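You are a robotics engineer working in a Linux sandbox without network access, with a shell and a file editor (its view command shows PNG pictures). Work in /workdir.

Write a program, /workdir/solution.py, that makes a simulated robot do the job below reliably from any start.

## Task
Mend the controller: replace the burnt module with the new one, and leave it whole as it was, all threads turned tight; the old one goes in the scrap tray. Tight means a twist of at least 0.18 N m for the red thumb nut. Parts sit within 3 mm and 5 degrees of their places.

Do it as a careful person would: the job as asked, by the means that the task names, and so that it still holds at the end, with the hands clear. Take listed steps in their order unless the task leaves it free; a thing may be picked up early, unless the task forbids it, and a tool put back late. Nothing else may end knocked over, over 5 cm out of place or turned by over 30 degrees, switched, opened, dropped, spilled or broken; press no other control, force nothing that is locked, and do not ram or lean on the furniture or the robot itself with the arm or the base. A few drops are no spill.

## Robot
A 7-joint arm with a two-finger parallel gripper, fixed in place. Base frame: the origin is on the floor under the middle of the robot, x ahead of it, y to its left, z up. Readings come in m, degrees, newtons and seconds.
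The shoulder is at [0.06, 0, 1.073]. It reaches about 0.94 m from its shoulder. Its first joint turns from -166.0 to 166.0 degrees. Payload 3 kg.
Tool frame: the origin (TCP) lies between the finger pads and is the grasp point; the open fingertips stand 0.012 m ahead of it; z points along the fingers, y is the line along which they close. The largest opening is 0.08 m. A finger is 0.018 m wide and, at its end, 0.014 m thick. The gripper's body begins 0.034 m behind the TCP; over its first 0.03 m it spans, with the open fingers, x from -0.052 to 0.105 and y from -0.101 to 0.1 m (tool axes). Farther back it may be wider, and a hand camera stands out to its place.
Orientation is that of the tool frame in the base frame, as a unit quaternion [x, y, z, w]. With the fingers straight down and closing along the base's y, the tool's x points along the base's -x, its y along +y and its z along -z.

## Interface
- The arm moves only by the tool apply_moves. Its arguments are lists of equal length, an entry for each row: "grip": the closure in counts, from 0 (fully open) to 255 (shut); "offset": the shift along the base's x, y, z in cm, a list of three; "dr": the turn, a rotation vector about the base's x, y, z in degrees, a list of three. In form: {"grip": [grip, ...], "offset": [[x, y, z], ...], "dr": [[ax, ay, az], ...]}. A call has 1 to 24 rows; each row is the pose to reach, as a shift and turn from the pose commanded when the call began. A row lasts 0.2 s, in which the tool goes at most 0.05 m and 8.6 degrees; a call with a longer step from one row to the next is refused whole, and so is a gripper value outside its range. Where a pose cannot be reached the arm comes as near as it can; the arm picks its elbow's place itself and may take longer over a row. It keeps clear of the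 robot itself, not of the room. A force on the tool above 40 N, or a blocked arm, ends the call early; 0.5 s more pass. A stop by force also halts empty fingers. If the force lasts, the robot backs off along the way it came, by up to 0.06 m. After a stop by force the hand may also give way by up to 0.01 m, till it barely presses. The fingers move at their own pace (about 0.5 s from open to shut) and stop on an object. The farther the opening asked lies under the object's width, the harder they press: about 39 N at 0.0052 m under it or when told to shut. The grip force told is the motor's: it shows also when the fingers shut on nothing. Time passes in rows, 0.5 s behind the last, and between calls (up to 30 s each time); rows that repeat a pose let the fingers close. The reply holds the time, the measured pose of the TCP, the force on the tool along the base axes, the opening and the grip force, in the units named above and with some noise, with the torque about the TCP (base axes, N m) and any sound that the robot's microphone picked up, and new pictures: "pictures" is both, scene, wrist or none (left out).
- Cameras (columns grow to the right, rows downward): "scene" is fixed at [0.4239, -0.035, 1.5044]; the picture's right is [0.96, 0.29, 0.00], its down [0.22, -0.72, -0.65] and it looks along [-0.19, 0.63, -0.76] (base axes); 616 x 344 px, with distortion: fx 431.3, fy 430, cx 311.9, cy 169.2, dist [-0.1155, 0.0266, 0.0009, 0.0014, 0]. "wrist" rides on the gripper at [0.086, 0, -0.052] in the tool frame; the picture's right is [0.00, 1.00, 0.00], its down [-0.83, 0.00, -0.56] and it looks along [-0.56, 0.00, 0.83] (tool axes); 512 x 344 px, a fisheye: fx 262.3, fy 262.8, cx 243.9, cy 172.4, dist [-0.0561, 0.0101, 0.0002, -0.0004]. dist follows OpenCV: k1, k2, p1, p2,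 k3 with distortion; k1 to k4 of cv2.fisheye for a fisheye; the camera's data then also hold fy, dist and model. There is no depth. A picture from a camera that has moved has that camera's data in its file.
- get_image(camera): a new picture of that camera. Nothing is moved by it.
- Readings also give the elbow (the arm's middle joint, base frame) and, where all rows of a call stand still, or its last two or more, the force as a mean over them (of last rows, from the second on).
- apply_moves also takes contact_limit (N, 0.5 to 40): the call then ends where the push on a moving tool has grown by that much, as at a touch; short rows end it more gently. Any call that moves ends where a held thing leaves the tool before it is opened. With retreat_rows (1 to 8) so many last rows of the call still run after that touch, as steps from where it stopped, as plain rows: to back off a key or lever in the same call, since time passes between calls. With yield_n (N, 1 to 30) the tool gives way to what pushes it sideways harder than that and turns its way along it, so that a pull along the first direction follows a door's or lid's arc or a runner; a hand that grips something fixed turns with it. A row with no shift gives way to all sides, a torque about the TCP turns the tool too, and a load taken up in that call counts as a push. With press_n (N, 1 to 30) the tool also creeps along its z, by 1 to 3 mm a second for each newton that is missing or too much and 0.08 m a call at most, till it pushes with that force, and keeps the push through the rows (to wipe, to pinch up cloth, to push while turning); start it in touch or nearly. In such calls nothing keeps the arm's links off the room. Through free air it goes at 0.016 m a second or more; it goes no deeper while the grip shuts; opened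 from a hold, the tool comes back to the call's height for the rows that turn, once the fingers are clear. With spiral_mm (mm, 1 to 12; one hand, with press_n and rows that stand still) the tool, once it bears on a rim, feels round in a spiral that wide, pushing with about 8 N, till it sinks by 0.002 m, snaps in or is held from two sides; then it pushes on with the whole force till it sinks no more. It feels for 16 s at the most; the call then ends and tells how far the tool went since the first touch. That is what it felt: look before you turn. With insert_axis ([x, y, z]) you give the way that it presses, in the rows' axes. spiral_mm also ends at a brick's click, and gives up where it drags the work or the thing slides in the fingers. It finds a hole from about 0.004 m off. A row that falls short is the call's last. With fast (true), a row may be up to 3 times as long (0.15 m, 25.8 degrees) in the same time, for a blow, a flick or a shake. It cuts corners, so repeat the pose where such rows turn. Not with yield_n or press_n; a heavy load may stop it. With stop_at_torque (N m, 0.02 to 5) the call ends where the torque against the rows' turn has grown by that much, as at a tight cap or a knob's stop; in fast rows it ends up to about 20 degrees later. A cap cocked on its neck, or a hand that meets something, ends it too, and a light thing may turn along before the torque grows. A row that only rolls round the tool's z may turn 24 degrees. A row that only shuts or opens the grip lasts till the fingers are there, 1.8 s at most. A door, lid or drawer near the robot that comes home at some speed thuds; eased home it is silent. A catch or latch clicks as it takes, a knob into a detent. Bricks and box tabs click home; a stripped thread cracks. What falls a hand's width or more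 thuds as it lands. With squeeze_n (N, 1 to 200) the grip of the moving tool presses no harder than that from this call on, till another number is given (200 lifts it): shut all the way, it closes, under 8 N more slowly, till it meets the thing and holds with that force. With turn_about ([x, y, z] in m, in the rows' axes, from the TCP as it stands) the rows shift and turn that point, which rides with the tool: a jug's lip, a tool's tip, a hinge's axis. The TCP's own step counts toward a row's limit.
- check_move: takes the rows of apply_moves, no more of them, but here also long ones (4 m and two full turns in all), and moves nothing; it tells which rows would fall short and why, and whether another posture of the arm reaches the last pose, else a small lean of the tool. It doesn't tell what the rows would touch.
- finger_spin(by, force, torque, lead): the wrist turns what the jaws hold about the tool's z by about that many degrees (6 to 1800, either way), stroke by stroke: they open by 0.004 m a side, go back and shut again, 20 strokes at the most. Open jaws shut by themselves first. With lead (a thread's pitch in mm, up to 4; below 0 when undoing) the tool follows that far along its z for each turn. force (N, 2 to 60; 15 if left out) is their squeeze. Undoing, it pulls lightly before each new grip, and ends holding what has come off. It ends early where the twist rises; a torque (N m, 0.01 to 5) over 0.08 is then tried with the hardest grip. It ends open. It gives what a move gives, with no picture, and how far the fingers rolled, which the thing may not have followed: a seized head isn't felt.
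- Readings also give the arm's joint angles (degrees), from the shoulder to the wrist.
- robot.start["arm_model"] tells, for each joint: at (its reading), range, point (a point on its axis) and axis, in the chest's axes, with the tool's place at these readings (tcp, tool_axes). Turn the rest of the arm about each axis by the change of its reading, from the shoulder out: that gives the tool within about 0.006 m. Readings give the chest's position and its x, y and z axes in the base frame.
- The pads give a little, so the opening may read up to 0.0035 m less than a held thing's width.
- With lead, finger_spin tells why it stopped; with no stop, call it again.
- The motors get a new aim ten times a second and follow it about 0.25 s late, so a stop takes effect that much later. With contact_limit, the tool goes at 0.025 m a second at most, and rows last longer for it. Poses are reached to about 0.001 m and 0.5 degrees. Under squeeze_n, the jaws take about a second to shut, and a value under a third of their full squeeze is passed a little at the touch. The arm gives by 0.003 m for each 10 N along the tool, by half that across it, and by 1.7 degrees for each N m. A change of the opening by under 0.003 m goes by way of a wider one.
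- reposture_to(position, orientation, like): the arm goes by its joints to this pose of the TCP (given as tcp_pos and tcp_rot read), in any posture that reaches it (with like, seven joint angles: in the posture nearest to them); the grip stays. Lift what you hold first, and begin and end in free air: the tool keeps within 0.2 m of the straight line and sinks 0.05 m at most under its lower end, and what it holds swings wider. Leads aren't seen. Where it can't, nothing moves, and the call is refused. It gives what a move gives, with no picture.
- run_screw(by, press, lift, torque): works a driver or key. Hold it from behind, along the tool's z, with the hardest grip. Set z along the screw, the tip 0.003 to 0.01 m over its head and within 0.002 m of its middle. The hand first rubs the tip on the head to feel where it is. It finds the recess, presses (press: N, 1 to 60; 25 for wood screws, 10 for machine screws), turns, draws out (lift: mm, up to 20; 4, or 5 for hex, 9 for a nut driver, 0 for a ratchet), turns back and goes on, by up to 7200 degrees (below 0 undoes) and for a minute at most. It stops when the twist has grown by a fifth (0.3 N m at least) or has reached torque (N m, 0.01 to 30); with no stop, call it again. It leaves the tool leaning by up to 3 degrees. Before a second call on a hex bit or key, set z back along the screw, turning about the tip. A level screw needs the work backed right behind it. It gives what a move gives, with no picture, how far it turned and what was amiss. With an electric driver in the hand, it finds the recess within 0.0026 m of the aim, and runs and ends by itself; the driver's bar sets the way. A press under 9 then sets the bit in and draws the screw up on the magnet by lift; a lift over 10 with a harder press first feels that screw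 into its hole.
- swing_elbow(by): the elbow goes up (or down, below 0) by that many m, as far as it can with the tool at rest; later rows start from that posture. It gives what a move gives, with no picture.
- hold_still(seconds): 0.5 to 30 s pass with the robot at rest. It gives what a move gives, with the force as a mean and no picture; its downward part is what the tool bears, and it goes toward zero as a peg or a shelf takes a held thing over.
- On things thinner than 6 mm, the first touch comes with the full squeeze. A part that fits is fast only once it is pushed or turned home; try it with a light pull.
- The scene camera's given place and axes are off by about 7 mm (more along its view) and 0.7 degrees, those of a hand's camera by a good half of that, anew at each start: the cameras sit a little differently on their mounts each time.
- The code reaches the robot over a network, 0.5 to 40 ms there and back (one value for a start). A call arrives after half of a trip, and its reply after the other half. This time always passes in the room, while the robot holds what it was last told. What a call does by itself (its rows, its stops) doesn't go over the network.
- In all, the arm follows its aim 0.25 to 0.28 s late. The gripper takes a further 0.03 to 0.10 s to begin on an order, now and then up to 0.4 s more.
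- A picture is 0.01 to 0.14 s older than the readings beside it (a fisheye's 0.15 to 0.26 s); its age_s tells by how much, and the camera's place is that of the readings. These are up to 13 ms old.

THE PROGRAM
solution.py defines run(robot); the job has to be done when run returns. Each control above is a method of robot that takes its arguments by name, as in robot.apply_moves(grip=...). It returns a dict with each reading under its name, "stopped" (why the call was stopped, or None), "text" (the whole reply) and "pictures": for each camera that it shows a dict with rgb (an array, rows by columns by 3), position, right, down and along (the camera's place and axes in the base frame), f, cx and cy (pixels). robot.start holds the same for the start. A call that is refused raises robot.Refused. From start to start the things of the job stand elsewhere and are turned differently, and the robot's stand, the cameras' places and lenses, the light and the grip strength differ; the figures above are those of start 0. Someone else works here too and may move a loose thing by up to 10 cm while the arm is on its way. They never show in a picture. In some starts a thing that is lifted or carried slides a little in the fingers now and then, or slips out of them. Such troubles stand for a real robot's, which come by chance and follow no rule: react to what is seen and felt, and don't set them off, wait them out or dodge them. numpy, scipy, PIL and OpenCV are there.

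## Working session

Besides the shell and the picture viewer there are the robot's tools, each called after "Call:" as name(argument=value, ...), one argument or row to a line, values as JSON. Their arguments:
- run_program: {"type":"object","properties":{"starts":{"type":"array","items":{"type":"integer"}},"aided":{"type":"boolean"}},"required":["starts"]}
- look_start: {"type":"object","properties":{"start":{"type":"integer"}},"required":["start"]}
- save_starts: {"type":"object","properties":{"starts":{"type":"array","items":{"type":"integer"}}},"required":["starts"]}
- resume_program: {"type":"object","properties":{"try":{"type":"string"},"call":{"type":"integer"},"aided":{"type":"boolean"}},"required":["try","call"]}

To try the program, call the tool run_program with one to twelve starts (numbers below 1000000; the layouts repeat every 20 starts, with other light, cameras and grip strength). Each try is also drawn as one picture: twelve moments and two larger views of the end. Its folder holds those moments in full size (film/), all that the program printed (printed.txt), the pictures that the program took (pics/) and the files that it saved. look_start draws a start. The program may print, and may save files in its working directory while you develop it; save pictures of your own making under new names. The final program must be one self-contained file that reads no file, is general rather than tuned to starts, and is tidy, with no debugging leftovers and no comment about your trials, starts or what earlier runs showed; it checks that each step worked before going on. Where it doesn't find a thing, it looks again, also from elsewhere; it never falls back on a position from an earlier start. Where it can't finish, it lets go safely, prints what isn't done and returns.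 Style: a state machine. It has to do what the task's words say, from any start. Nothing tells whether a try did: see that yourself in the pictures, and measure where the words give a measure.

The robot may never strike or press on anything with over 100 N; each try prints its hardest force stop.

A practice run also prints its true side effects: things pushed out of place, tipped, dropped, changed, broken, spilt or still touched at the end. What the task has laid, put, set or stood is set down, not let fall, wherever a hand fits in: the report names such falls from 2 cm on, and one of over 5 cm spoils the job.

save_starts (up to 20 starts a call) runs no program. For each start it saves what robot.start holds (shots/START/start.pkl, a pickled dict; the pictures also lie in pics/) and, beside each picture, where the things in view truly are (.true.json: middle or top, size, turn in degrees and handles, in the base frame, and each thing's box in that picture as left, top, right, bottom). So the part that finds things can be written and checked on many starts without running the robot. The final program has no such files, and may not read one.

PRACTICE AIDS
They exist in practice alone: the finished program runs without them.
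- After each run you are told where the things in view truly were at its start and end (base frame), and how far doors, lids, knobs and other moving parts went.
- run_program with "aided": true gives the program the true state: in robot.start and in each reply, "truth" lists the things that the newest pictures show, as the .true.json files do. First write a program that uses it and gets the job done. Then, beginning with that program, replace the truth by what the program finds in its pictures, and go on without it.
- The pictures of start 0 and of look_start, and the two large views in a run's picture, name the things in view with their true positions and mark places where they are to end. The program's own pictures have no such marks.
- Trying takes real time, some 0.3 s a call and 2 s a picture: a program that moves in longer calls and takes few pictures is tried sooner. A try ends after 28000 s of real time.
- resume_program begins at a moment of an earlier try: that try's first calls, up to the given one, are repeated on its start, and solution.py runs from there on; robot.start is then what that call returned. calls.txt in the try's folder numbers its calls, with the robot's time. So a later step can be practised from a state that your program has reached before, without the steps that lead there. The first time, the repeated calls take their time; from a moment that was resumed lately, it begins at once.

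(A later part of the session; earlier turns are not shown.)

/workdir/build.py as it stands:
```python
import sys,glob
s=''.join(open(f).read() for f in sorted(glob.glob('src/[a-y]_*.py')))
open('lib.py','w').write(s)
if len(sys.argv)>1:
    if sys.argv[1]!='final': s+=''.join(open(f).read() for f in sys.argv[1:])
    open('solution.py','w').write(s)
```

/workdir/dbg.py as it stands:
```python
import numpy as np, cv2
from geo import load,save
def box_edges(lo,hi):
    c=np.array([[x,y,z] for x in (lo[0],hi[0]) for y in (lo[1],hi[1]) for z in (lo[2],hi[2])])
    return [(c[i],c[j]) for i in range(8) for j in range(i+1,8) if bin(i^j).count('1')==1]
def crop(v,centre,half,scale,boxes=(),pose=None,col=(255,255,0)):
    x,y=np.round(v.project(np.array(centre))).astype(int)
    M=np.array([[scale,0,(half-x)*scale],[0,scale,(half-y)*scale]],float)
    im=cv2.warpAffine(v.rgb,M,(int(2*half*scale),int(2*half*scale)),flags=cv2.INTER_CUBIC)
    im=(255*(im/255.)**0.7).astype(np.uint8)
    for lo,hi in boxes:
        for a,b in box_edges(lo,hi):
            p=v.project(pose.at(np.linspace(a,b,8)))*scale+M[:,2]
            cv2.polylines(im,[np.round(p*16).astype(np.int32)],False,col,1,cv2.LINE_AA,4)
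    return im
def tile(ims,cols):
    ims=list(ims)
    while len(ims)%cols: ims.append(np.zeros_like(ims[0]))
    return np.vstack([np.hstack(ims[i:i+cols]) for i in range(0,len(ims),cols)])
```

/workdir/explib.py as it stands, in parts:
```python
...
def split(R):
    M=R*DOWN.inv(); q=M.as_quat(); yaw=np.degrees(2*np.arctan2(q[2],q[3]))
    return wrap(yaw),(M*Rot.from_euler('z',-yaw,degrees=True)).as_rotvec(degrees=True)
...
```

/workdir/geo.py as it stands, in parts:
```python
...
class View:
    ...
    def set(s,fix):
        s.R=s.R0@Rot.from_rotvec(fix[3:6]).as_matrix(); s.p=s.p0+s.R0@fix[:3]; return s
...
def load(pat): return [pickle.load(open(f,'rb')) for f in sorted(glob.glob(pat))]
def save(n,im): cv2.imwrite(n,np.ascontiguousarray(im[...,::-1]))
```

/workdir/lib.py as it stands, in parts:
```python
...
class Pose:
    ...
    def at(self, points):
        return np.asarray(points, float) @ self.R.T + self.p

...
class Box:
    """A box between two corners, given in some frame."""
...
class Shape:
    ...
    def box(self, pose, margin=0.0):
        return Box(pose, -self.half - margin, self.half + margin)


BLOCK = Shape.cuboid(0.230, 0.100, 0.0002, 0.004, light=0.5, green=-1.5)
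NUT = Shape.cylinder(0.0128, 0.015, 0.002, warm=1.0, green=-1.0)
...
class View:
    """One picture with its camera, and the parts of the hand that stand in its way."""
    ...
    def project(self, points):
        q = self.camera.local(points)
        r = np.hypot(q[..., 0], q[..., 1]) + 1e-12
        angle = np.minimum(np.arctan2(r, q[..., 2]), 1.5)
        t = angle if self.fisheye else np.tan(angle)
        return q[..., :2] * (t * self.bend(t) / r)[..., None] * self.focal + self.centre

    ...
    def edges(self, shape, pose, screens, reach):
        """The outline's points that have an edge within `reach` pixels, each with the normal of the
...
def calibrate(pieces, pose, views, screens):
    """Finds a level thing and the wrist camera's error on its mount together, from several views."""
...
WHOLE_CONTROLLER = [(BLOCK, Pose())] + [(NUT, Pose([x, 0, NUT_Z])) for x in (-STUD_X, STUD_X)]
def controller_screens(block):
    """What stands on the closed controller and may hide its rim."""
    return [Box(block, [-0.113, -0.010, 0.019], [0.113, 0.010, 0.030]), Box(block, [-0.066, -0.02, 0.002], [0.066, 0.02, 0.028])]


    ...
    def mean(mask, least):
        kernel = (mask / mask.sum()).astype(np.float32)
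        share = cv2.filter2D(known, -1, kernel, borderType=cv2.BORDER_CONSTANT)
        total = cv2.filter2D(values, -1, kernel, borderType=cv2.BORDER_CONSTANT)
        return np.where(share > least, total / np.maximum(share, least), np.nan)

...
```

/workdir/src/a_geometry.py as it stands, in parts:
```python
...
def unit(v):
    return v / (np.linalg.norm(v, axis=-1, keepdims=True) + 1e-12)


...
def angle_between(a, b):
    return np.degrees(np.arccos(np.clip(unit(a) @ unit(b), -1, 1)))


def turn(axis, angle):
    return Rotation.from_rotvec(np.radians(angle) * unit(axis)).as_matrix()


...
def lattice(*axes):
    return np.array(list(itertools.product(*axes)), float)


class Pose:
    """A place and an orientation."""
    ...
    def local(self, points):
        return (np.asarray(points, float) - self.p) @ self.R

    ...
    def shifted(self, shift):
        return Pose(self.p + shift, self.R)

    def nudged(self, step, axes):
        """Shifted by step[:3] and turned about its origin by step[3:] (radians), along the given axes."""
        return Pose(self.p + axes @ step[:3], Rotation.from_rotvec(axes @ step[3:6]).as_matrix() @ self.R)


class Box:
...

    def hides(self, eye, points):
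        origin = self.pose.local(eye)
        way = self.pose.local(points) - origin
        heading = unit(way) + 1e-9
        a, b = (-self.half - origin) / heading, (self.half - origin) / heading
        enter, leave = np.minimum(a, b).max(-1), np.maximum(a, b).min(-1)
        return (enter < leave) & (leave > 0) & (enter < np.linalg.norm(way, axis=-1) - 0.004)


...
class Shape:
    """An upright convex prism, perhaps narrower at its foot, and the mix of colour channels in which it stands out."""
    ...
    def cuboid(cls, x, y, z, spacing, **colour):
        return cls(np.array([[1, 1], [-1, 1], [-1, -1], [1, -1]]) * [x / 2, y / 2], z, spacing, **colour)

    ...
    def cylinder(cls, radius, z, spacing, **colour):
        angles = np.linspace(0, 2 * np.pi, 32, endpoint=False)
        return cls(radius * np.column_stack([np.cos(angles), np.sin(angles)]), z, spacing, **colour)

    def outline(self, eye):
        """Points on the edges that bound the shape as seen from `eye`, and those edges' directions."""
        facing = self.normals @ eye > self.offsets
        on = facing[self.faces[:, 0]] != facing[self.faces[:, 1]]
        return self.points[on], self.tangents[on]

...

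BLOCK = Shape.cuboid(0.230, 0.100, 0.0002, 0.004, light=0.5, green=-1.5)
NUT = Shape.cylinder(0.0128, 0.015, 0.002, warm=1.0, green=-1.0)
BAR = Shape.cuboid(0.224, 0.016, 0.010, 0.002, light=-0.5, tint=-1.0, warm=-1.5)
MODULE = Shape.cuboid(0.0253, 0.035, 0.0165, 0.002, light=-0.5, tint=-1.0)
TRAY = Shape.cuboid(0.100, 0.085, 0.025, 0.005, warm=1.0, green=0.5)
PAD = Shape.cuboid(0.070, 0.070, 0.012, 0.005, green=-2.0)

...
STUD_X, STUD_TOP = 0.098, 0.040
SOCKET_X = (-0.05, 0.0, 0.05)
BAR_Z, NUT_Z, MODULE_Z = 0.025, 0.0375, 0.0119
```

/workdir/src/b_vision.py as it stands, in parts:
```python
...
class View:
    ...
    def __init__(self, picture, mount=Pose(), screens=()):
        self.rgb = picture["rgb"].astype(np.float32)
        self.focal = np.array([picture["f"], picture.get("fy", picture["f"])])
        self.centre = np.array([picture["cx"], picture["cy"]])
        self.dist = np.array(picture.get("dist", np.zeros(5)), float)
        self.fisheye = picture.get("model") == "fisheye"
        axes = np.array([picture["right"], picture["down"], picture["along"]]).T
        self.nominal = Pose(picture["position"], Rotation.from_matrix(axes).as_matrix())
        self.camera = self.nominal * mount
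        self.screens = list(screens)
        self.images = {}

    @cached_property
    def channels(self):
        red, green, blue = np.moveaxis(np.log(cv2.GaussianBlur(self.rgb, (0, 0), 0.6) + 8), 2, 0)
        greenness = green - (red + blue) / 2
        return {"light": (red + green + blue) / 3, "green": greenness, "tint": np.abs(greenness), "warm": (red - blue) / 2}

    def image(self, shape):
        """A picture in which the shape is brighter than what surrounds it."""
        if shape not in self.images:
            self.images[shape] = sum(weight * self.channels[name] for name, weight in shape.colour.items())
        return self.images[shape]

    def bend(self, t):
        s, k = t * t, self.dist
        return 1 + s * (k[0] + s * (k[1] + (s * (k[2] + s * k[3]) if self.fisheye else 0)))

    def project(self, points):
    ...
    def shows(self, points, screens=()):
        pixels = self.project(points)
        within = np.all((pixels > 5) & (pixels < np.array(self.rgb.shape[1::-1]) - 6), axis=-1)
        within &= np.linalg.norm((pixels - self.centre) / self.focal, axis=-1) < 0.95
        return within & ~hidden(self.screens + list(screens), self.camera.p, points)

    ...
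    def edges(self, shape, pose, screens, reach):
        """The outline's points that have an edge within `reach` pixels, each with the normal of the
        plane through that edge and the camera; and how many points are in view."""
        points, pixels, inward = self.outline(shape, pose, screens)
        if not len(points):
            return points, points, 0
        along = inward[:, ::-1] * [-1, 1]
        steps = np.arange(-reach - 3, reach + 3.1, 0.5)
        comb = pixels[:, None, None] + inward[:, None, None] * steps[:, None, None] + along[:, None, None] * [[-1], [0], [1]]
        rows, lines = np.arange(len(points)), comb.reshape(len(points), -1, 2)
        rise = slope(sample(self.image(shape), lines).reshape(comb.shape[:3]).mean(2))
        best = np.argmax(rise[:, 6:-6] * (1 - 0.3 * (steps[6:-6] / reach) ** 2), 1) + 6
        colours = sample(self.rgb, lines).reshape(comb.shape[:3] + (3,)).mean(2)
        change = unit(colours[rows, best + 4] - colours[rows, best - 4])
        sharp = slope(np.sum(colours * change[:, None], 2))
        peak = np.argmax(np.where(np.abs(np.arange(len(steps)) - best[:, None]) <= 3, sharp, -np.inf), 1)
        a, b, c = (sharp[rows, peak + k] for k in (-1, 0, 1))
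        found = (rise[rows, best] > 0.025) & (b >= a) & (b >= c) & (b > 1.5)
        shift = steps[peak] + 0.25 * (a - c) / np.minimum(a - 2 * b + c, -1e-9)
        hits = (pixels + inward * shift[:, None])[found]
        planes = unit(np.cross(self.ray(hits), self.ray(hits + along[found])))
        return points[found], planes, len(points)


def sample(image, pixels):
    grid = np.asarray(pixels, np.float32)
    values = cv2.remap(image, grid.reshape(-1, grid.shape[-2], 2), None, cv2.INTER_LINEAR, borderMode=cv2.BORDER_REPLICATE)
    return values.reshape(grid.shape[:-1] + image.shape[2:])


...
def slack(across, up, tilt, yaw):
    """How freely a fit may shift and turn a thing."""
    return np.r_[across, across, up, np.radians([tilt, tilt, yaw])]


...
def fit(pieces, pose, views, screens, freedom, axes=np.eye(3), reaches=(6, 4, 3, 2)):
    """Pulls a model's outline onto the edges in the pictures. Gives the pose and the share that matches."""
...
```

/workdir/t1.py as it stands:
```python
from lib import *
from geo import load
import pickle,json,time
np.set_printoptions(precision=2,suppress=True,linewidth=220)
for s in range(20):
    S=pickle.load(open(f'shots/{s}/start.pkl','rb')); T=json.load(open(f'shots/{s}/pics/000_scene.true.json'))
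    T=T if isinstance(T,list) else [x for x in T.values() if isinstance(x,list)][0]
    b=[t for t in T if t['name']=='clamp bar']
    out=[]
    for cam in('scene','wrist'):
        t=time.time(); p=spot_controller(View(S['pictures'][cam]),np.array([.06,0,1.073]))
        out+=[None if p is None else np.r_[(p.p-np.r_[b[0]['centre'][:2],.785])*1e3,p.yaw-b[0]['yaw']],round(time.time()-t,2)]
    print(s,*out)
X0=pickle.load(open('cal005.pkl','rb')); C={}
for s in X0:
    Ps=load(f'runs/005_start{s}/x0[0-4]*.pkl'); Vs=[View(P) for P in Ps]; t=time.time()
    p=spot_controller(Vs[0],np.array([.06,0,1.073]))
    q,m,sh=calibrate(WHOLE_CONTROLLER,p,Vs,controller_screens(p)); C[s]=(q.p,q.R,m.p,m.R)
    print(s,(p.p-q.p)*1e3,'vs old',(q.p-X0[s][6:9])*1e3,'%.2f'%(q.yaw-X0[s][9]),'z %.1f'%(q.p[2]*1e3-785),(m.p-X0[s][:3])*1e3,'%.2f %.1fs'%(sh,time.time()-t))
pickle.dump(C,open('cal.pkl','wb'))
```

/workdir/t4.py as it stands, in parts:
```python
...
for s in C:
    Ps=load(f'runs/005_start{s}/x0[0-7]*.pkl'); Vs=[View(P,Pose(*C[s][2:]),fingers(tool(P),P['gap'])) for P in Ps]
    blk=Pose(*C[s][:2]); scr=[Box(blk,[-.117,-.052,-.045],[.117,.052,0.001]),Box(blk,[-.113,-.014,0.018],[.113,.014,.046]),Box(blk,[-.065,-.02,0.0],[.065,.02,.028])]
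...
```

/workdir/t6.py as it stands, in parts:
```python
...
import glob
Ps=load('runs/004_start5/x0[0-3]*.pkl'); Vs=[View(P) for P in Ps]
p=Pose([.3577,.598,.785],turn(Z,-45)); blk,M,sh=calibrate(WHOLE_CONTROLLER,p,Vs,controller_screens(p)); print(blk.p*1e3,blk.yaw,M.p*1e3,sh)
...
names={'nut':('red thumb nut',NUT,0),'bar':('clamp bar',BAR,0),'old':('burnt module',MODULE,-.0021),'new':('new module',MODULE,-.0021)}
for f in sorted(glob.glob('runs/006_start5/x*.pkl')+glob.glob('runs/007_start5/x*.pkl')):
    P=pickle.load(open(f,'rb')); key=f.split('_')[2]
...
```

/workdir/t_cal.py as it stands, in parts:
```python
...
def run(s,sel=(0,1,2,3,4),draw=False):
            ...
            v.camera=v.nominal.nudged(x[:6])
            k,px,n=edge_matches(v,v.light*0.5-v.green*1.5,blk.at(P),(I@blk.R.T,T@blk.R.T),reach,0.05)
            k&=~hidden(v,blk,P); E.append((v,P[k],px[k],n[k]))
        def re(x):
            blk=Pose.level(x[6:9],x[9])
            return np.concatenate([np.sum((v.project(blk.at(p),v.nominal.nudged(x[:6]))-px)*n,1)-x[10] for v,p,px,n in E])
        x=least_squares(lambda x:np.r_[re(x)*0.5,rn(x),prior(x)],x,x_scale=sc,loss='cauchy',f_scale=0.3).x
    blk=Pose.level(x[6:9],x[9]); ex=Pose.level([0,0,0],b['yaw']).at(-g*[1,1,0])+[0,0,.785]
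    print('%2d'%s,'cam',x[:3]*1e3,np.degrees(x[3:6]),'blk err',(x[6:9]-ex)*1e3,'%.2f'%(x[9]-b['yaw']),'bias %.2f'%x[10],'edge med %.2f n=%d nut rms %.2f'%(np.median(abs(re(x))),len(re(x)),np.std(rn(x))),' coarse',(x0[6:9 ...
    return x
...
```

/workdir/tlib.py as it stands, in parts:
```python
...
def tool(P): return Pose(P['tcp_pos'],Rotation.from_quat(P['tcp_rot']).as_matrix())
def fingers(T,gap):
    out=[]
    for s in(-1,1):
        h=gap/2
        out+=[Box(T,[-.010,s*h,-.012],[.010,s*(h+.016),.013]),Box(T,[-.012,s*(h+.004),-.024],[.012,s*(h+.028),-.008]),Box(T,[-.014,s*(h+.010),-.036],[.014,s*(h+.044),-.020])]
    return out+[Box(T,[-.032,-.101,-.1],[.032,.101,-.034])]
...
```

View /workdir/v/m.png

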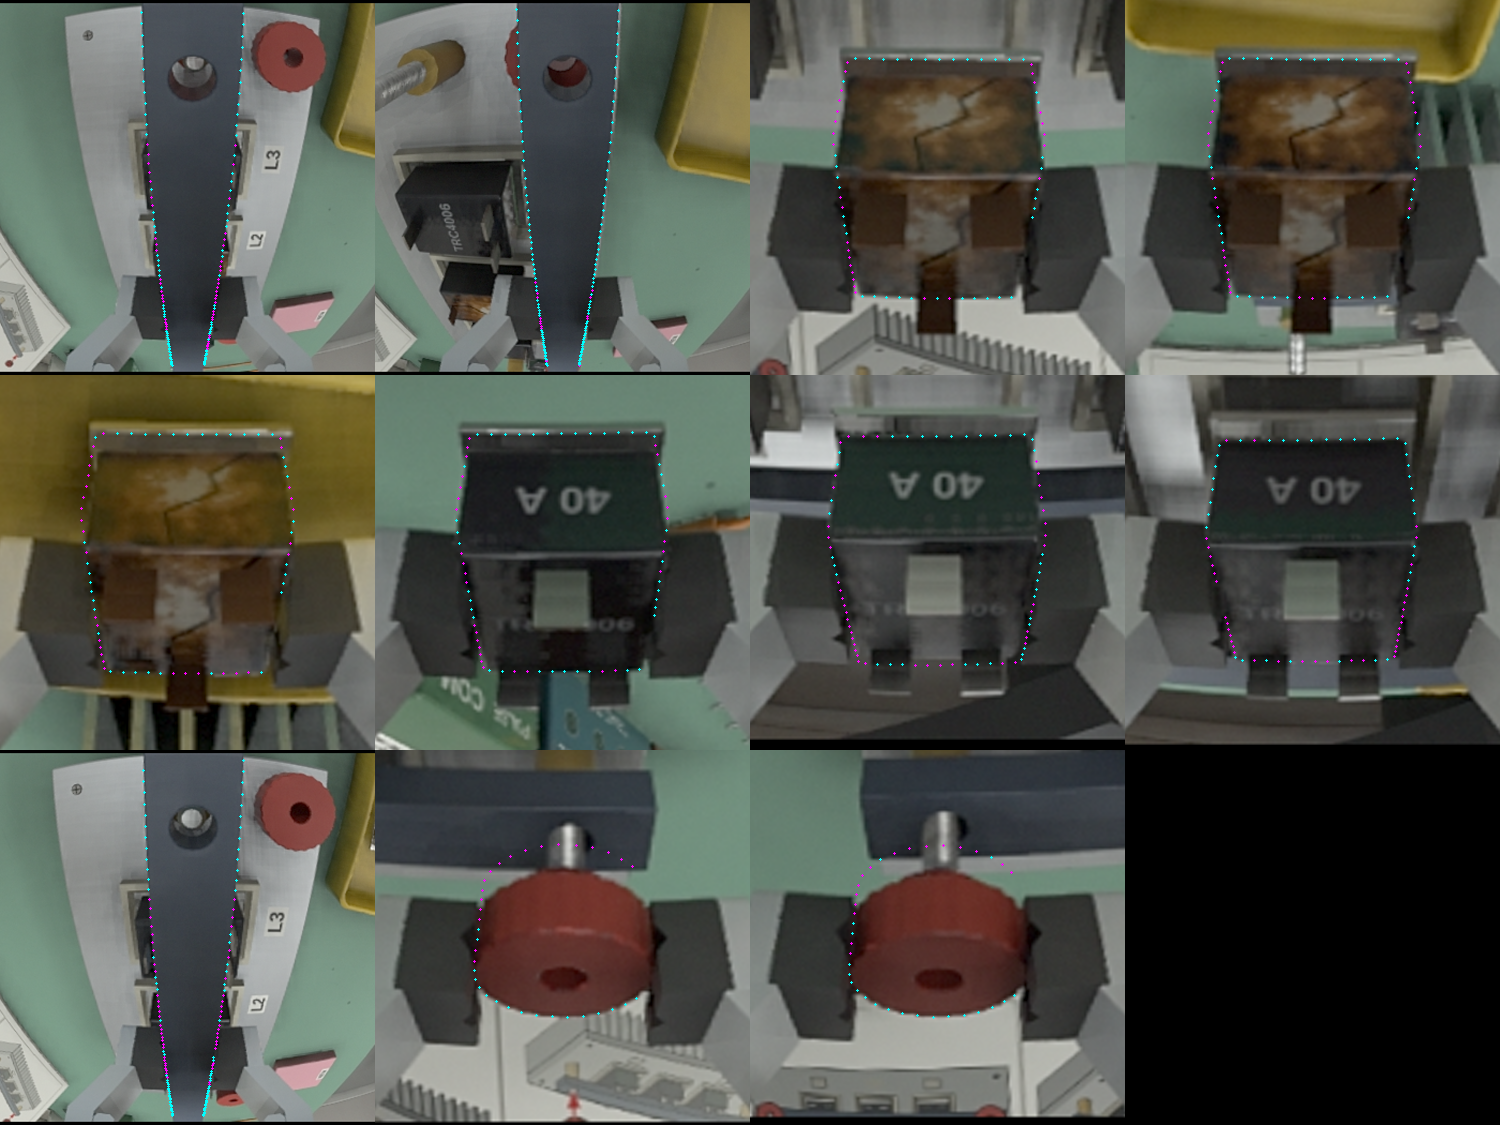

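```bash
cd /workdir && cat > t7.py <<'E'
from tlib import *
import glob,lib
from scipy.optimize import least_squares
C=pickle.load(open('cal.pkl','rb'))
def bundle(Ps,blk,M,pieces,free_f,scr):
    Vs=[View(P,M,fingers(tool(P),P['gap'])) for P in Ps]; f0=[v.focal.copy() for v in Vs]
    x=np.zeros(12); 
    def apply(x):
        m=M.nudged(x[:6],M.R)
        for v,f in zip(Vs,f0): v.camera=v.nominal*m; v.focal=f*(1+x[10])
        return blk.nudged(np.r_[x[6:9],0,0,x[9]],np.eye(3))
    for reach in(3,2,2):
        b=apply(x); E=[]
        for v in Vs:
            for sh,off in pieces:
                pts,pl,n=v.edges(sh,b*off,scr,reach)
                if len(pts):
                    px=v.project(pts); s=pts-v.camera.p
                    q=pts-pl*np.sum(pl*s,1)[:,None]; hit=v.project(q); nn=unit(v.project(pts+pl*1e-4)-px)
                    sg=np.sign(np.sum(nn*(v.project(pts+1e-3*((b*off).p-pts))-px),1))
                    E.append((v,b.local(pts),hit,nn*sg[:,None]))
        def r(x):
            b=apply(x); return np.r_[np.concatenate([np.sum((v.project(b.at(p))-h)*n,1)-x[11] for v,p,h,n in E]),x[10]*(10 if free_f else 1e5),x[:3]/.01,x[3:6]/.02]
        x=least_squares(r,x,x_scale=np.r_[[1e-3]*11,.1],loss='cauchy',f_scale=.4).x
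    b=apply(x); return (M.p+x[:3])*1e3,'blk z %.1f'%(b.p[2]*1e3-785),'f %.2f%%'%(x[10]*100),'bias %.2f'%x[11],'med %.3f'%np.median(abs(r(x)))
for s in C:
    Ps=load(f'runs/005_start{s}/x0[0-7]*.pkl'); blk=Pose(*C[s][:2]); M=Pose(*C[s][2:]); scr=controller_screens(blk)+[NUT.box(blk*o,.001) for _,o in WHOLE_CONTROLLER[1:]]
    print(s,M.p*1e3,*bundle(Ps,blk,M,[(BLOCK,Pose())],False,scr),'|',*bundle(Ps,blk,M,[(BLOCK,Pose())],True,scr))
Ps=load('runs/004_start5/x0[0-3]*.pkl'); Vs=[View(P) for P in Ps]
p=Pose([.3577,.598,.785],turn(Z,-45)); blk,M,sh=calibrate(WHOLE_CONTROLLER,p,Vs,controller_screens(p))
scr=controller_screens(blk)+[Box(blk,[-.113,-.049,0],[.113,-.02,.028])]
print(5,*bundle(Ps,blk,M,[(BLOCK,Pose())],False,scr),'|',*bundle(Ps,blk,M,[(BLOCK,Pose())],True,scr))
Ps=load('runs/006_start5/x*.pkl')[6:]
print(5,*bundle(Ps,blk,M,[(BLOCK,Pose())],False,scr),'|',*bundle(Ps,blk,M,[(BLOCK,Pose())],True,scr))
E
python t7.py
```

```text
0 [ 1.09 -3.85 -1.  ] [ 1.14 -3.77 -0.6 ] blk z -1.1 f 0.00% bias -0.21 med 0.186 | [ 1.18 -3.82 -1.2 ] blk z -1.1 f 0.25% bias -0.22 med 0.183
1 [ 1.69 -1.   -1.35] [ 2.3  -0.78 -1.49] blk z -0.5 f 0.00% bias -0.05 med 0.183 | [ 2.32 -0.79 -1.61] blk z -0.5 f 0.05% bias -0.05 med 0.186
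2 [-0.78  3.91  8.56] [-0.77  4.27  9.13] blk z -1.2 f 0.00% bias -0.33 med 0.191 | [-0.65  4.14  8.18] blk z -1.3 f 0.48% bias -0.34 med 0.198
3 [-1.48 -0.71  3.87] [-1.04 -0.75  4.37] blk z -0.0 f 0.00% bias -0.28 med 0.183 | [-1.05 -0.85  3.13] blk z -0.2 f 0.51% bias -0.25 med 0.180
4 [-2.14  0.78 -2.99] [-1.78  1.17 -3.47] blk z 2.1 f -0.00% bias -0.03 med 0.273 | [-2.04  0.99 -0.87] blk z 2.2 f -0.98% bias -0.01 med 0.238
6 [ 1.73 -1.35 -1.54] [ 2.7  -1.41 -1.29] blk z -0.4 f -0.00% bias -0.18 med 0.140 | [ 2.68 -1.4  -1.18] blk z -0.3 f -0.05% bias -0.18 med 0.139
7 [-0.21 -0.72 -2.98] [-0.07 -0.2  -2.69] blk z -0.5 f 0.00% bias -0.23 med 0.152 | [-0.02 -0.32 -3.45] blk z -0.7 f 0.36% bias -0.25 med 0.151
8 [ 0.83 -0.51 -4.36] [ 1.18 -0.3  -4.41] blk z -1.3 f 0.00% bias -0.09 med 0.195 | [ 1.13 -0.56 -5.81] blk z -1.6 f 0.63% bias -0.08 med 0.172
9 [-1.63 -4.13 -8.88] [-0.88 -3.86 -8.69] blk z -0.6 f 0.00% bias -0.19 med 0.148 | [-0.79 -3.92 -9.43] blk z -0.7 f 0.33% bias -0.20 med 0.142
12 [-2.74 -0.02 -6.98] [-2.5  -0.11 -7.21] blk z 0.1 f 0.00% bias -0.12 med 0.168 | [-2.5  -0.12 -7.5 ] blk z 0.1 f 0.15% bias -0.14 med 0.167
16 [-1.14  9.07 -4.19] [-0.63  9.05 -3.72] blk z 1.9 f -0.00% bias -0.16 med 0.195 | [-0.63  9.21 -3.1 ] blk z 2.1 f -0.44% bias -0.08 med 0.203
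17 [ 0.75 -1.67  2.51] [ 0.65 -1.97  3.21] blk z -0.2 f -0.00% bias -0.32 med 0.173 | [ 0.56 -1.89  3.83] blk z -0.2 f -0.27% bias -0.32 med 0.169
5 [0.42 0.86 7.26] blk z 0.7 f 0.00% bias -0.42 med 0.099 | [0.43 0.83 6.67] blk z 0.6 f 0.30% bias -0.43 med 0.101
5 [ 0.82 -0.73  7.4 ] blk z 0.7 f -0.00% bias -0.40 med 0.257 | [ 0.87 -0.67  8.22] blk z 0.9 f -0.56% bias -0.39 med 0.262
```

```bash
cd /workdir && python - <<'E'
s=open('src/b_vision.py').read()
s=s.replace("colours = sample(self.rgb, lines).reshape(comb.shape[:3] + (3,)).mean(2)","colours = sample(self.linear, lines).reshape(comb.shape[:3] + (3,)).mean(2)")
s=s.replace(" & (b >= c) & (b > 1.5)"," & (b >= c)")
s=s.replace('''        self.focal = np.array''','''        self.linear = (self.rgb / 255) ** 2.2
        self.focal = np.array''')
open('src/b_vision.py','w').write(s)
E
python build.py; python t1.py | tail -12;  python t7.py | cut -c1-100
```

```text
0 [3.56 2.9  0.47] vs old [ 0.09 -0.01 -0.19] -0.09 z -1.0 [ 0.16 -0.27 -0.49] 0.83 0.2s
1 [ 2.89 -3.19 -2.27] vs old [ 0.04 -0.03 -0.3 ] -0.11 z -0.8 [ 0.16 -0.05  0.49] 0.84 0.3s
2 [-2.71 -6.93  4.99] vs old [ 0.13 -0.03 -0.1 ] 0.01 z -1.3 [ 0.17 -0.05 -0.28] 0.89 0.2s
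3 [-3.3   0.8   2.23] vs old [ 0.1   0.14 -0.45] -0.18 z -0.1 [-0.02 -0.17 -0.8 ] 0.79 0.2s
4 [-1.5   1.45 -3.39] vs old [-0.23  0.03 -1.05] 0.02 z 1.6 [-0.28 -1.    1.  ] 0.79 0.2s
6 [ 3.03 -2.6  -2.8 ] vs old [ 0.11  0.11 -0.23] 0.10 z -0.4 [-0.55  0.16 -0.61] 0.81 0.2s
7 [ 2.22  0.15 -3.1 ] vs old [ 0.11  0.05 -0.35] -0.17 z -0.9 [ 0.23  0.02 -0.18] 0.81 0.2s
8 [ 1.06  1.58 -4.78] vs old [-0.01  0.2  -0.52] -0.09 z -1.7 [ 0.03 -0.44  0.02] 0.81 0.2s
9 [ 6.77  0.54 -8.  ] vs old [ 0.02 -0.04 -0.61] -0.11 z -1.1 [-0.01 -0.53 -0.04] 0.82 0.3s
12 [ 2.15  5.19 -6.27] vs old [ 0.04 -0.1  -0.44] -0.09 z -0.3 [ 0.08 -0.1   0.62] 0.82 0.2s
16 [-3.37  0.04 -5.97] vs old [-0.14  0.24 -1.43] -0.01 z 1.0 [-0.4  -0.66  0.55] 0.78 0.2s
17 [ 0.73 -2.74  1.14] vs old [ 0.08  0.1  -0.36] -0.27 z -0.3 [-0.04  0.13 -0.38] 0.82 0.2s
0 [ 1.06 -3.89 -1.39] [ 1.25 -3.82 -0.73] blk z -1.1 f 0.00% bias -0.34 med 0.192 | [ 1.23 -3.89 -2.
1 [ 1.72 -1.14 -1.66] [ 2.35 -0.89 -1.45] blk z -0.7 f 0.00% bias -0.23 med 0.190 | [ 2.39 -0.95 -2.
2 [-0.82  3.86  8.29] [-0.88  4.03  9.27] blk z -1.3 f 0.00% bias -0.47 med 0.194 | [-0.61  3.92  7.
3 [-1.59 -0.78  3.49] [-1.05 -0.81  4.36] blk z -0.2 f 0.00% bias -0.43 med 0.190 | [-1.36 -0.78  2.
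4 [-2.03  0.57 -2.99] [-1.85  1.06 -3.35] blk z 1.8 f -0.00% bias -0.18 med 0.254 | [-1.83  0.75 -0.
6 [ 1.47 -1.33 -1.96] [ 2.77 -1.41 -1.33] blk z -0.5 f -0.00% bias -0.34 med 0.145 | [ 2.75 -1.39 -1
7 [-0.19 -0.84 -3.35] [-0.16 -0.1  -2.67] blk z -0.6 f 0.00% bias -0.47 med 0.158 | [-0.04 -0.31 -4.
8 [ 0.87 -0.71 -4.54] [ 1.22 -0.47 -4.35] blk z -1.6 f 0.00% bias -0.28 med 0.181 | [ 0.98 -0.63 -5.
9 [-1.68 -4.48 -9.16] [-0.87 -4.23 -8.52] blk z -0.9 f 0.00% bias -0.39 med 0.165 | [-0.75 -4.25 -9.
12 [-2.74 -0.2  -7.24] [-2.74 -0.21 -6.93] blk z -0.1 f 0.00% bias -0.36 med 0.182 | [-2.74 -0.24 -7
16 [-1.42  8.65 -4.2 ] [-0.56  9.33 -3.24] blk z 1.8 f -0.00% bias -0.55 med 0.187 | [-0.59  9.37 -3
17 [ 0.6  -1.62  2.14] [ 0.32 -1.93  3.34] blk z -0.3 f -0.00% bias -0.52 med 0.182 | [ 0.05 -1.84  
5 [0.53 1.08 7.42] blk z 1.0 f 0.00% bias -0.73 med 0.111 | [0.53 1.04 6.88] blk z 0.9 f 0.28% bias 
5 [ 0.75 -1.17  8.02] blk z 0.0 f -0.00% bias -0.56 med 0.215 | [ 0.62 -1.2   8.18] blk z 0.1 f -0.1
```

```bash
cd /workdir && python - <<'E'
s=open('src/b_vision.py').read()
s=s.replace("sample(self.linear, lines)","sample(self.rgb, lines)").replace(" & (b >= c)\n"," & (b >= c) & (b > 1.5)\n").replace("        self.linear = (self.rgb / 255) ** 2.2\n","")
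open('src/b_vision.py','w').write(s)
s=open('src/a_geometry.py').read()
s=s.replace("Shape.cuboid(0.230, 0.100,","Shape.cuboid(0.2303, 0.1003,").replace("Shape.cuboid(0.100, 0.085, 0.025, 0.005, warm","Shape.cuboid(0.098, 0.083, 0.0245, 0.005, foot=0.93, warm").replace("Shape.cuboid(0.070, 0.070,","Shape.cuboid(0.069, 0.069,")
open('src/a_geometry.py','w').write(s)
E
python build.py; python t1.py >/dev/null; cat > t8.py <<'E'
from tlib import *
C=pickle.load(open('cal.pkl','rb')); D={}
for s in list(C)[:8]:
    Ps=load(f'runs/005_start{s}/x0[1-4]*.pkl'); D[s]=([View(P,Pose(*C[s][2:]),fingers(tool(P),P['gap'])) for P in Ps],Pose(*C[s][:2]))
for r,h in [(.0128,.015),(.0128,.012),(.0128,.011),(.0128,.010),(.0128,.009),(.0125,.010),(.0125,.011),(.0122,.011),(.013,.010)]:
    sh=Shape.cylinder(r,h,.002,warm=1,green=-1); E=[]
    for Vs,blk in D.values():
        for x in(-1,1):
            p0=blk*Pose([x*.098,0,.045-h/2]); p,q=fit([(sh,Pose())],p0,Vs,[],slack(.003,.003,.01,.01)); E.append(np.r_[p0.local(p.p)*1e3*[x,1,1],q])
    print(r,h,np.mean(E,0),np.std(E,0))
ims=[]
for f in ['runs/007_start5/x05*','runs/007_start5/x13*','runs/007_start5/x07*','runs/007_start5/x00*']:
    ims.append(load(f+'.pkl')[0]['rgb'])
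save('v/m.png',cv2.resize((255*(tile(ims,2)/255)**.6).astype(np.uint8),None,fx=1.5,fy=1.5,interpolation=cv2.INTER_CUBIC))
E
python t8.py
```

```text
0.0128 0.015 [ 0.37 -0.02  0.54  0.69] [0.15 0.08 0.19 0.04]
0.0128 0.012 [ 0.37 -0.02  0.62  0.75] [0.16 0.09 0.21 0.05]
0.0128 0.011 [ 0.38 -0.02  0.7   0.83] [0.16 0.08 0.2  0.05]
0.0128 0.01 [ 0.38 -0.03  0.69  0.93] [0.15 0.07 0.2  0.05]
0.0128 0.009 [ 0.35 -0.04  0.4   0.93] [0.14 0.06 0.19 0.05]
0.0125 0.01 [ 0.34 -0.06  0.84  0.94] [0.17 0.07 0.2  0.04]
0.0125 0.011 [ 0.36 -0.04  1.09  0.92] [0.18 0.06 0.24 0.04]
0.0122 0.011 [ 0.3  -0.1   1.27  0.85] [0.25 0.2  0.22 0.03]
0.013 0.01 [0.45 0.01 0.47 0.89] [0.19 0.1  0.19 0.05]
```

View /workdir/v/m.png

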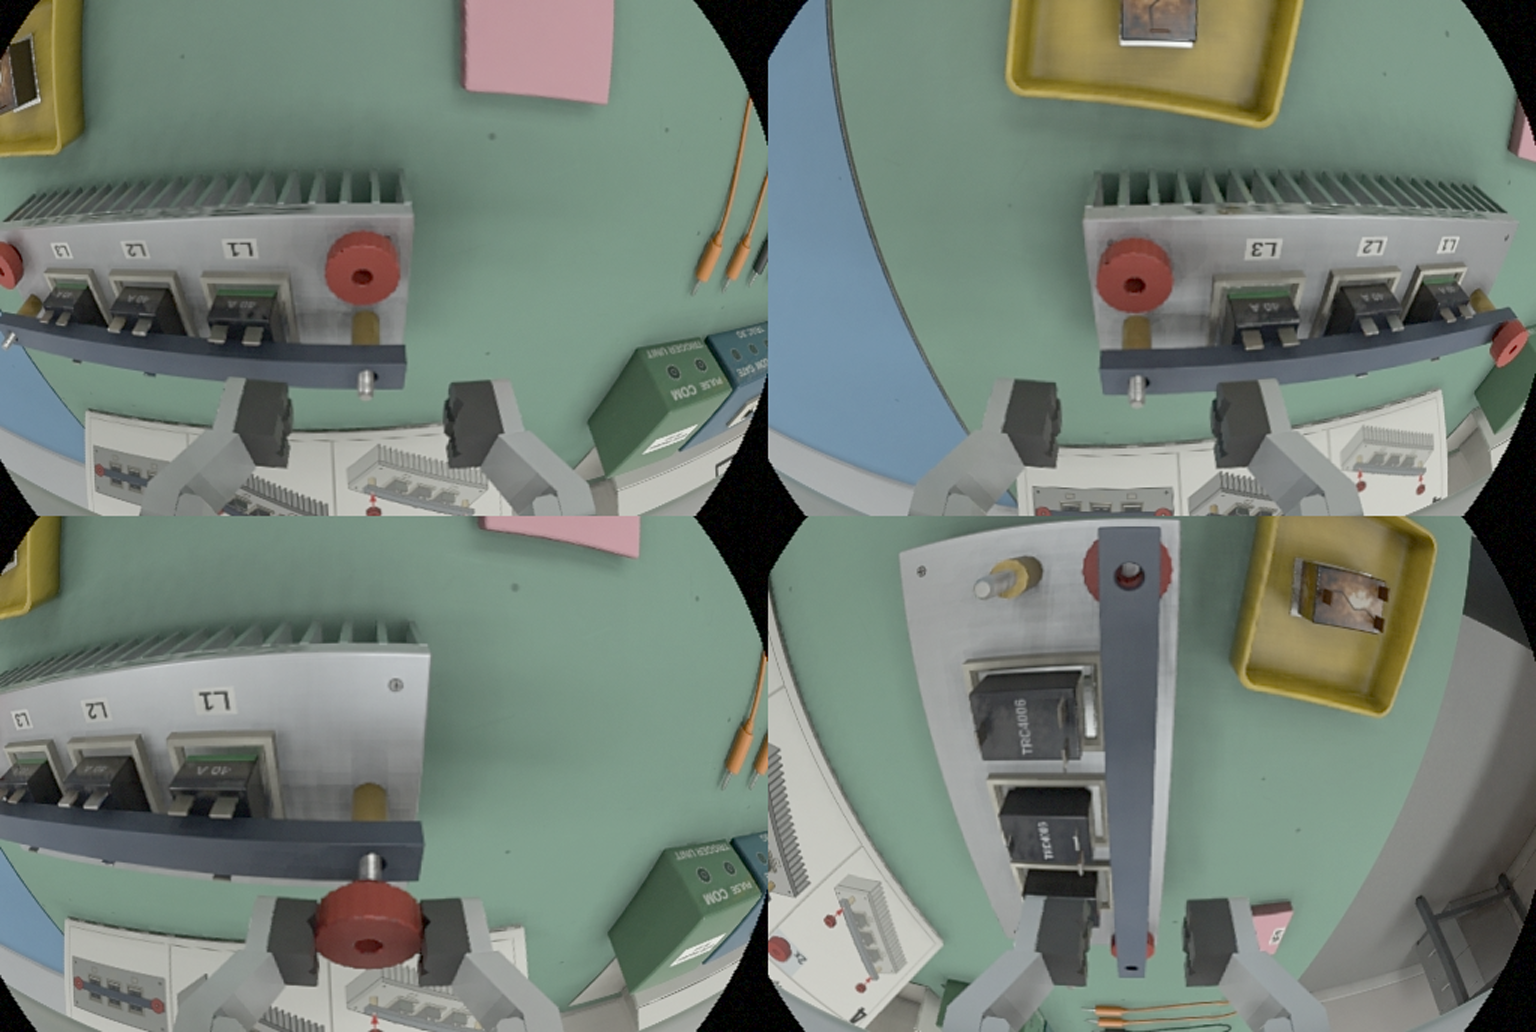

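```bash
cd /workdir && python - <<'E'
s=open('src/a_geometry.py').read()
s=s.replace("NUT = Shape.cylinder(0.0128, 0.015,","NUT = Shape.cylinder(0.0127, 0.0092,").replace("0.025, 0.0375, 0.0119","0.025, 0.0404, 0.0119")
s=s.replace("def hides(self, eye, points):","def hides(self, eye, points, depth=0.004):").replace("axis=-1) - 0.004)","axis=-1) - depth)")
s=s.replace('''    def outline(self, eye):
        """Points on the edges that bound the shape as seen from `eye`, and those edges' directions."""
        facing = self.normals @ eye > self.offsets
        on = facing[self.faces[:, 0]] != facing[self.faces[:, 1]]
''','''    def outline(self, eye, creases=False):
        """Points on the edges that bound the shape as seen from `eye`, and those edges' directions."""
        facing = (self.normals @ eye > self.offsets)[self.faces]
        on = facing[:, 0] != facing[:, 1]
        if creases:
            on |= facing[:, 0] & (np.sum(self.normals[self.faces[:, 0]] * self.normals[self.faces[:, 1]], 1) < 0.5)
''')
s+='''
TAB = Shape.cuboid(0.0063, 0.0008, 0.008, 0.002)
NUT_DETAIL = [(NUT, Pose()), (Shape.cylinder(0.0034, 0.0002, 0.0006), Pose([0, 0, 0.0046]))]
BAR_DETAIL = [(BAR, Pose())] + [(Shape.cylinder(0.004, 0.0002, 0.0006), Pose([x, 0, 0.005])) for x in (-STUD_X, STUD_X)]
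MODULE_DETAIL = [(MODULE, Pose()), (Shape.cuboid(0.028, 0.042, 0.003, 0.002), Pose([0, 0, -0.0104]))]
MODULE_DETAIL += [(TAB, Pose([x, y, 0.0121])) for x, y in ((-0.007, -0.0135), (0.007, -0.0135), (0, 0.0135))]
'''
open('src/a_geometry.py','w').write(s)
s=open('src/b_vision.py').read()
s=s.replace('''    def bend(self, t):''','''    @cached_property
    def sharpness(self):
        """How strongly the colour changes across lines that run in each of eight directions."""
        colour = np.dstack([self.channels[name] for name in ("light", "green", "warm")])
        dx, dy = (cv2.Sobel(colour, cv2.CV_32F, *order, scale=1 / 8) for order in ((1, 0), (0, 1)))
        changes = (np.linalg.norm(np.cos(a) * dy - np.sin(a) * dx, axis=2).astype(np.float32) for a in np.arange(8) * np.pi / 8)
        return [cv2.GaussianBlur(change / (change + 0.1), (0, 0), 0.7) for change in changes]

    def bend(self, t):''')
open('src/b_vision.py','w').write(s)
E
cat >> src/c_search.py <<'E'


def wireframe(pieces, pose, view):
    """Points on all of a model's edges that are in view, and the direction of each in the picture."""
    points, tangents = [], []
    for shape, offset in pieces:
        placed = pose * offset
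        own, along = shape.outline(placed.local(view.camera.p), creases=True)
        own, along = placed.at(own), along @ placed.R.T
        seen = view.shows(own)
        for other, other_offset in pieces:
            seen &= ~other.box(pose * other_offset).hides(view.camera.p, own, 0.002) | (other is shape)
        points.append(own[seen])
        tangents.append(along[seen])
    points, tangents = np.vstack(points), np.vstack(tangents)
    run = view.project(points + 1e-4 * tangents) - view.project(points)
    return points, np.round(np.arctan2(run[:, 1], run[:, 0]) / (np.pi / 8)).astype(int) % 8


def find_in_hand(pieces, expected, view, axes):
    """Where a held part lies between the pads, which let it shift and turn only in their own plane.

    Gives the pose, how well its edges match, and how well they match where it was expected.
    """
    def strengths(pose, shifts):
        points, directions = wireframe(pieces, pose, view)
        pixels = view.project(points + shifts[:, None])
        return sum(sample(view.sharpness[k], pixels[:, directions == k]).sum(1) for k in set(directions)) / max(len(points), 30)

    def search(pose, spans, steps, pitches):
        shifts = lattice(*(step * np.arange(-span, span + 1) for span, step in zip(spans, steps))) @ axes.T
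        tries = [Pose(pose.p, turn(axes[:, 1], pitch) @ pose.R) for pitch in pitches]
        scores = np.array([strengths(turned, shifts) for turned in tries])
        scores -= 2 * np.linalg.norm(pose.p + shifts - expected.p, axis=1)
        scores -= 0.001 * np.array([[angle_between(turned.R[:, 2], expected.R[:, 2])] for turned in tries])
        i, j = np.unravel_index(scores.argmax(), scores.shape)
        return scores[i, j], tries[i].shifted(shifts[j])

    staying, still = search(expected, (2, 3, 2), (0.0003, 0.0003, 0.0003), [0])
    _, pose = search(still, (15, 0, 15), (0.0008, 0, 0.0008), np.arange(-30, 31, 2))
    for _ in range(2):
        score, pose = search(pose, (4, 1, 4), (0.0003, 0.0002, 0.0003), np.arange(-2, 2.1, 0.5))
    return pose, score, staying
E
python build.py; python t1.py | tail -12 | cut -c1-100; cat > t6.py <<'E'
from tlib import *
import glob
Ps=load('runs/004_start5/x0[0-3]*.pkl')+load('runs/006_start5/x0[07]*.pkl')+load('runs/006_start5/x2[03]*.pkl'); Vs=[View(P,screens=fingers(tool(P),P['gap'])) for P in Ps]
p=Pose([.3577,.598,.785],turn(Z,-45)); blk,M,sh=calibrate([(BLOCK,Pose())],p,Vs,controller_screens(p)+[Box(p,[-.113,-.049,0],[.113,-.02,.028])]); print(blk.p*1e3,blk.yaw,M.p*1e3,sh)
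ims=[]
names={'nut':('red thumb nut',NUT_DETAIL,0.0029),'bar':('clamp bar',BAR_DETAIL,0),'old':('burnt module',MODULE_DETAIL,-.0021),'new':('new module',MODULE_DETAIL,-.0021)}
for f in sorted(glob.glob('runs/006_start5/x*.pkl')+glob.glob('runs/007_start5/x*.pkl')):
    P=pickle.load(open(f,'rb')); key=f.split('_')[2]
    if key not in names or P['gap']>.0256 or 'above' in f or '_at' in f or 'left' in f: continue
    name,det,dz=names[key]; T=tool(P); v=View(P,M,fingers(T,P['gap']+.002))
    tr=[t for t in P['truth'] if t['name']==name]
    if not tr: continue
    tr=min(tr,key=lambda t:np.linalg.norm(t['centre']-T.p))
    p0=Pose(np.array(tr['centre'])+[0,0,dz],turn(Z,tr['yaw'])); h=T.local(p0.p); h[1]=0; p1=Pose(T.at(h),p0.R); t0=time.time()
    p,q,st=find_in_hand(det,p1,v,T.R); t0=time.time()-t0
    p2,q2,st2=find_in_hand(det,Pose(p1.p+T.R@[.004,0,-.004],turn(T.R[:,1],8)@p1.R),v,T.R)
    print(f[5:8],f[16:-4],'%.2f %.2f'%(q,st),'hold',T.local(p.p)*1e3,'err',(p.p-p0.p)@T.R*1e3,'%.1f'%np.degrees(Rotation.from_matrix(p.R@p0.R.T).as_rotvec()@T.R)[1],'| slid %.2f %.2f'%(q2,st2),(p2.p-p.p)@T.R*1e3,'%.1f'%np.degrees(Rotation.from_matrix(p2.R@p.R.T).as_rotvec()@T.R)[1],'%.1fs'%t0)
    if 'over' in f or 'up' in f or 'carry' in f:
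        im=cv2.resize((255*(P['rgb']/255)**.6).astype(np.uint8),None,fx=3,fy=3,interpolation=cv2.INTER_CUBIC)
        for q in v.project(wireframe(det,p,v)[0]): cv2.circle(im,tuple(np.round(q*3+1).astype(int)),1,(0,255,255),-1)
        ims.append(im[600:1000,540:940] if key!='bar' else im[0:400,540:940])
save('v/m.png',tile(ims,4))
E
python t6.py
```

```text
0 [3.43 2.76 0.84] vs old [ 0.06  0.   -0.22] -0.09 z -1.0 [ 0.19 -0.3  -0.16] 0.95 0.2s
1 [ 2.53 -3.49 -1.58] vs old [ 0.03 -0.06 -0.06] 0.00 z -0.5 [ 0.07 -0.03  0.68] 0.95 0.2s
2 [-3.05 -7.16  5.62] vs old [ 0.09 -0.09  0.11] 0.05 z -1.1 [ 0.3  -0.14 -0.19] 0.94 0.2s
3 [-3.58  0.43  2.87] vs old [ 0.05  0.04 -0.16] -0.06 z 0.2 [ 0.08 -0.19 -0.58] 0.92 0.2s
4 [-1.59  1.15 -3.16] vs old [-0.2  -0.02 -0.7 ] 0.04 z 1.9 [-0.39 -0.9   0.73] 0.91 0.2s
6 [ 2.67 -2.81 -2.16] vs old [ 0.1   0.03 -0.07] 0.06 z -0.2 [-0.34  0.08 -0.41] 0.94 0.2s
7 [ 1.84 -0.15 -2.58] vs old [ 0.08 -0.02 -0.03] -0.00 z -0.6 [ 0.24  0.06 -0.  ] 0.94 0.2s
8 [ 1.12  1.1  -4.12] vs old [-0.06  0.1  -0.29] -0.07 z -1.4 [-0.04 -0.28  0.03] 0.93 0.2s
9 [ 6.25  0.55 -7.31] vs old [ 0.05 -0.03 -0.24] -0.08 z -0.7 [-0.03 -0.25  0.04] 0.95 0.2s
12 [ 1.76  4.81 -5.62] vs old [ 0.01 -0.1  -0.16] -0.07 z -0.0 [0.11 0.02 0.66] 0.92 0.2s
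16 [-3.92 -0.4  -5.65] vs old [-0.13  0.08 -0.67] -0.08 z 1.8 [ 0.   -0.49  0.5 ] 0.90 0.2s
17 [ 0.47 -2.91  1.55] vs old [ 0.07 -0.01 -0.12] -0.07 z -0.1 [ 0.15  0.01 -0.24] 0.95 0.2s
[356.3  598.29 785.76] -45.37852182235863 [-2.15  0.16  6.38] 0.8407960199004975
006 x02_bar_held 0.47 0.36 hold [-26.69  -1.3   -1.7 ] err [-0.6  -1.05 -6.9 ] -3.0 | slid 0.48 0.30 [0.3 0.  0.7] 0.5 0.6s
006 x03_bar_up 0.52 0.40 hold [-26.33  -1.3    2.45] err [ 0.2  -1.39 -2.3 ] -0.5 | slid 0.51 0.30 [ 0.   0.  -0.1] 0.0 0.7s
006 x04_bar_over 0.43 0.33 hold [-25.8   -1.3    7.07] err [ 0.3 -1.4  2.2] 2.5 | slid 0.41 0.25 [ 0.1 -0.   0.4] 0.5 0.7s
006 x05_bar_down 0.48 0.36 hold [-26.32  -1.3    2.  ] err [-0.3  -0.89 -3.3 ] -1.0 | slid 0.46 0.25 [-0.1 -0.  -2.3] -1.5 0.6s
006 x09_old_held 0.42 0.36 hold [ 1.21 -0.7   7.3 ] err [ 0.9  -0.49 -2.7 ] 0.0 | slid 0.41 0.32 [ 0.4 -0.  -0.2] 0.5 0.6s
006 x10_old_up 0.57 0.50 hold [ 0.38 -0.7   8.  ] err [ 0.5 -1.2 -2.2] 0.0 | slid 0.55 0.40 [-0.1 -0.  -0.1] -0.5 0.7s
006 x11_old_carry 0.58 0.53 hold [ 0.6 -0.4  7.6] err [ 0.5 -0.4 -2.2] -0.5 | slid 0.56 0.43 [ 0.2  0.  -0.1] 0.5 0.6s
006 x12_old_over 0.57 0.52 hold [ 0.55 -0.6   7.1 ] err [ 1.   -0.89 -2.5 ] -2.0 | slid 0.56 0.43 [ 0.1  0.  -0.1] 0.0 0.6s
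006 x13_old_down 0.56 0.51 hold [ 1.13 -0.9   7.4 ] err [ 1.3  -1.05 -2.5 ] -1.5 | slid 0.55 0.43 [ 0.1  0.  -0.1] 0.0 0.6s
006 x18_new_held 0.55 0.45 hold [-0.44 -1.3   6.  ] err [-0.7  -0.94 -1.9 ] -1.0 | slid 0.54 0.37 [ 0.6  0.  -0.4] 0.5 0.6s
006 x19_new_up 0.59 0.41 hold [-0.84 -1.3   6.3 ] err [-0.9  -0.65 -1.9 ] -0.5 | slid 0.57 0.37 [0. 0. 0.] 0.0 0.6s
006 x20_new_carry 0.42 0.34 hold [-3.96 -1.3   8.1 ] err [-4.2  -1.81  0.4 ] -1.5 | slid 0.40 0.33 [ 0.1 -0.  -0.1] 0.5 0.6s
006 x21_new_over 0.41 0.37 hold [ 2.66 -1.3   5.5 ] err [ 2.7  -0.82 -2.8 ] 1.0 | slid 0.38 0.33 [ 5.2 -0.  11. ] 36.0 0.6s
006 x22_new_down 0.47 0.40 hold [-0.12 -1.3   6.3 ] err [-0.   -0.76 -1.7 ] 0.0 | slid 0.45 0.38 [ 0.   0.  -0.2] -0.5 0.6s
007 x01_bar_held 0.53 0.45 hold [-26.39  -1.3    3.3 ] err [-0.3  -0.94 -3.  ] -1.0 | slid 0.50 0.30 [ 0.   0.2 -2. ] -1.0 0.6s
007 x02_bar_over 0.51 0.33 hold [-26.55  -1.3    1.95] err [-0.6 -1.2 -4.6] -1.0 | slid 0.50 0.29 [-0.   0.   0.4] 0.5 0.7s
007 x03_bar_down 0.54 0.40 hold [-26.04  -1.3    3.05] err [-0.1  -0.87 -3.1 ] -0.0 | slid 0.53 0.32 [-0.  -0.  -0.9] -0.5 0.8s
007 x04_bar_spiral 0.52 0.43 hold [-26.74  -1.1    2.83] err [-1.1  -1.03 -3.3 ] -0.5 | slid 0.51 0.31 [-0. -0. -0.] -0.0 0.7s
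007 x06_nut_held 0.61 0.40 hold [ 2.62 -0.3   3.3 ] err [ 1.2  -0.49 -2.7 ] 1.5 | slid 0.60 0.54 [ 0.8  0.  -0.4] 0.5 0.3s
007 x07_nut_over 0.64 0.57 hold [ 1.87 -0.3   3.91] err [ 0.7 -0.8 -1.9] 1.0 | slid 0.63 0.56 [ 0.4 -0.  -0.2] 0.5 0.3s
007 x08_nut_down 0.63 0.47 hold [ 2.32 -0.5   3.5 ] err [ 1.5  -0.65 -2.7 ] 0.5 | slid 0.63 0.56 [ 1.4 -0.1 -0.7] 1.5 0.4s
007 x09_nut_spiral 0.62 0.31 hold [ 2.44 -0.7   3.  ] err [ 0.9  -0.58 -3.1 ] 1.0 | slid 0.62 0.55 [ 1.1 -0.1 -0.6] 1.5 0.3s
007 x14_nut_held 0.61 0.33 hold [ 0.3 -0.5  3.7] err [ 0.1  -0.42 -2.4 ] 1.5 | slid 0.61 0.56 [ 1.6 -0.1 -0.9] 1.0 0.3s
007 x15_nut_over 0.64 0.52 hold [ 0.44 -0.4   3.5 ] err [ 0.4   0.08 -1.9 ] 1.0 | slid 0.63 0.57 [ 1.  -0.2 -0.5] 1.0 0.3s
007 x16_nut_down 0.64 0.51 hold [ 0.33 -0.6   3.6 ] err [ 1.   -0.69 -2.2 ] 1.0 | slid 0.63 0.57 [ 1.3  0.  -0.8] 1.0 0.3s
007 x17_nut_spiral 0.63 0.38 hold [ 0.84 -0.6   3.2 ] err [ 1.1  -0.33 -2.8 ] 1.5 | slid 0.63 0.57 [ 0.9  0.  -0.5] 0.5 0.3s
```

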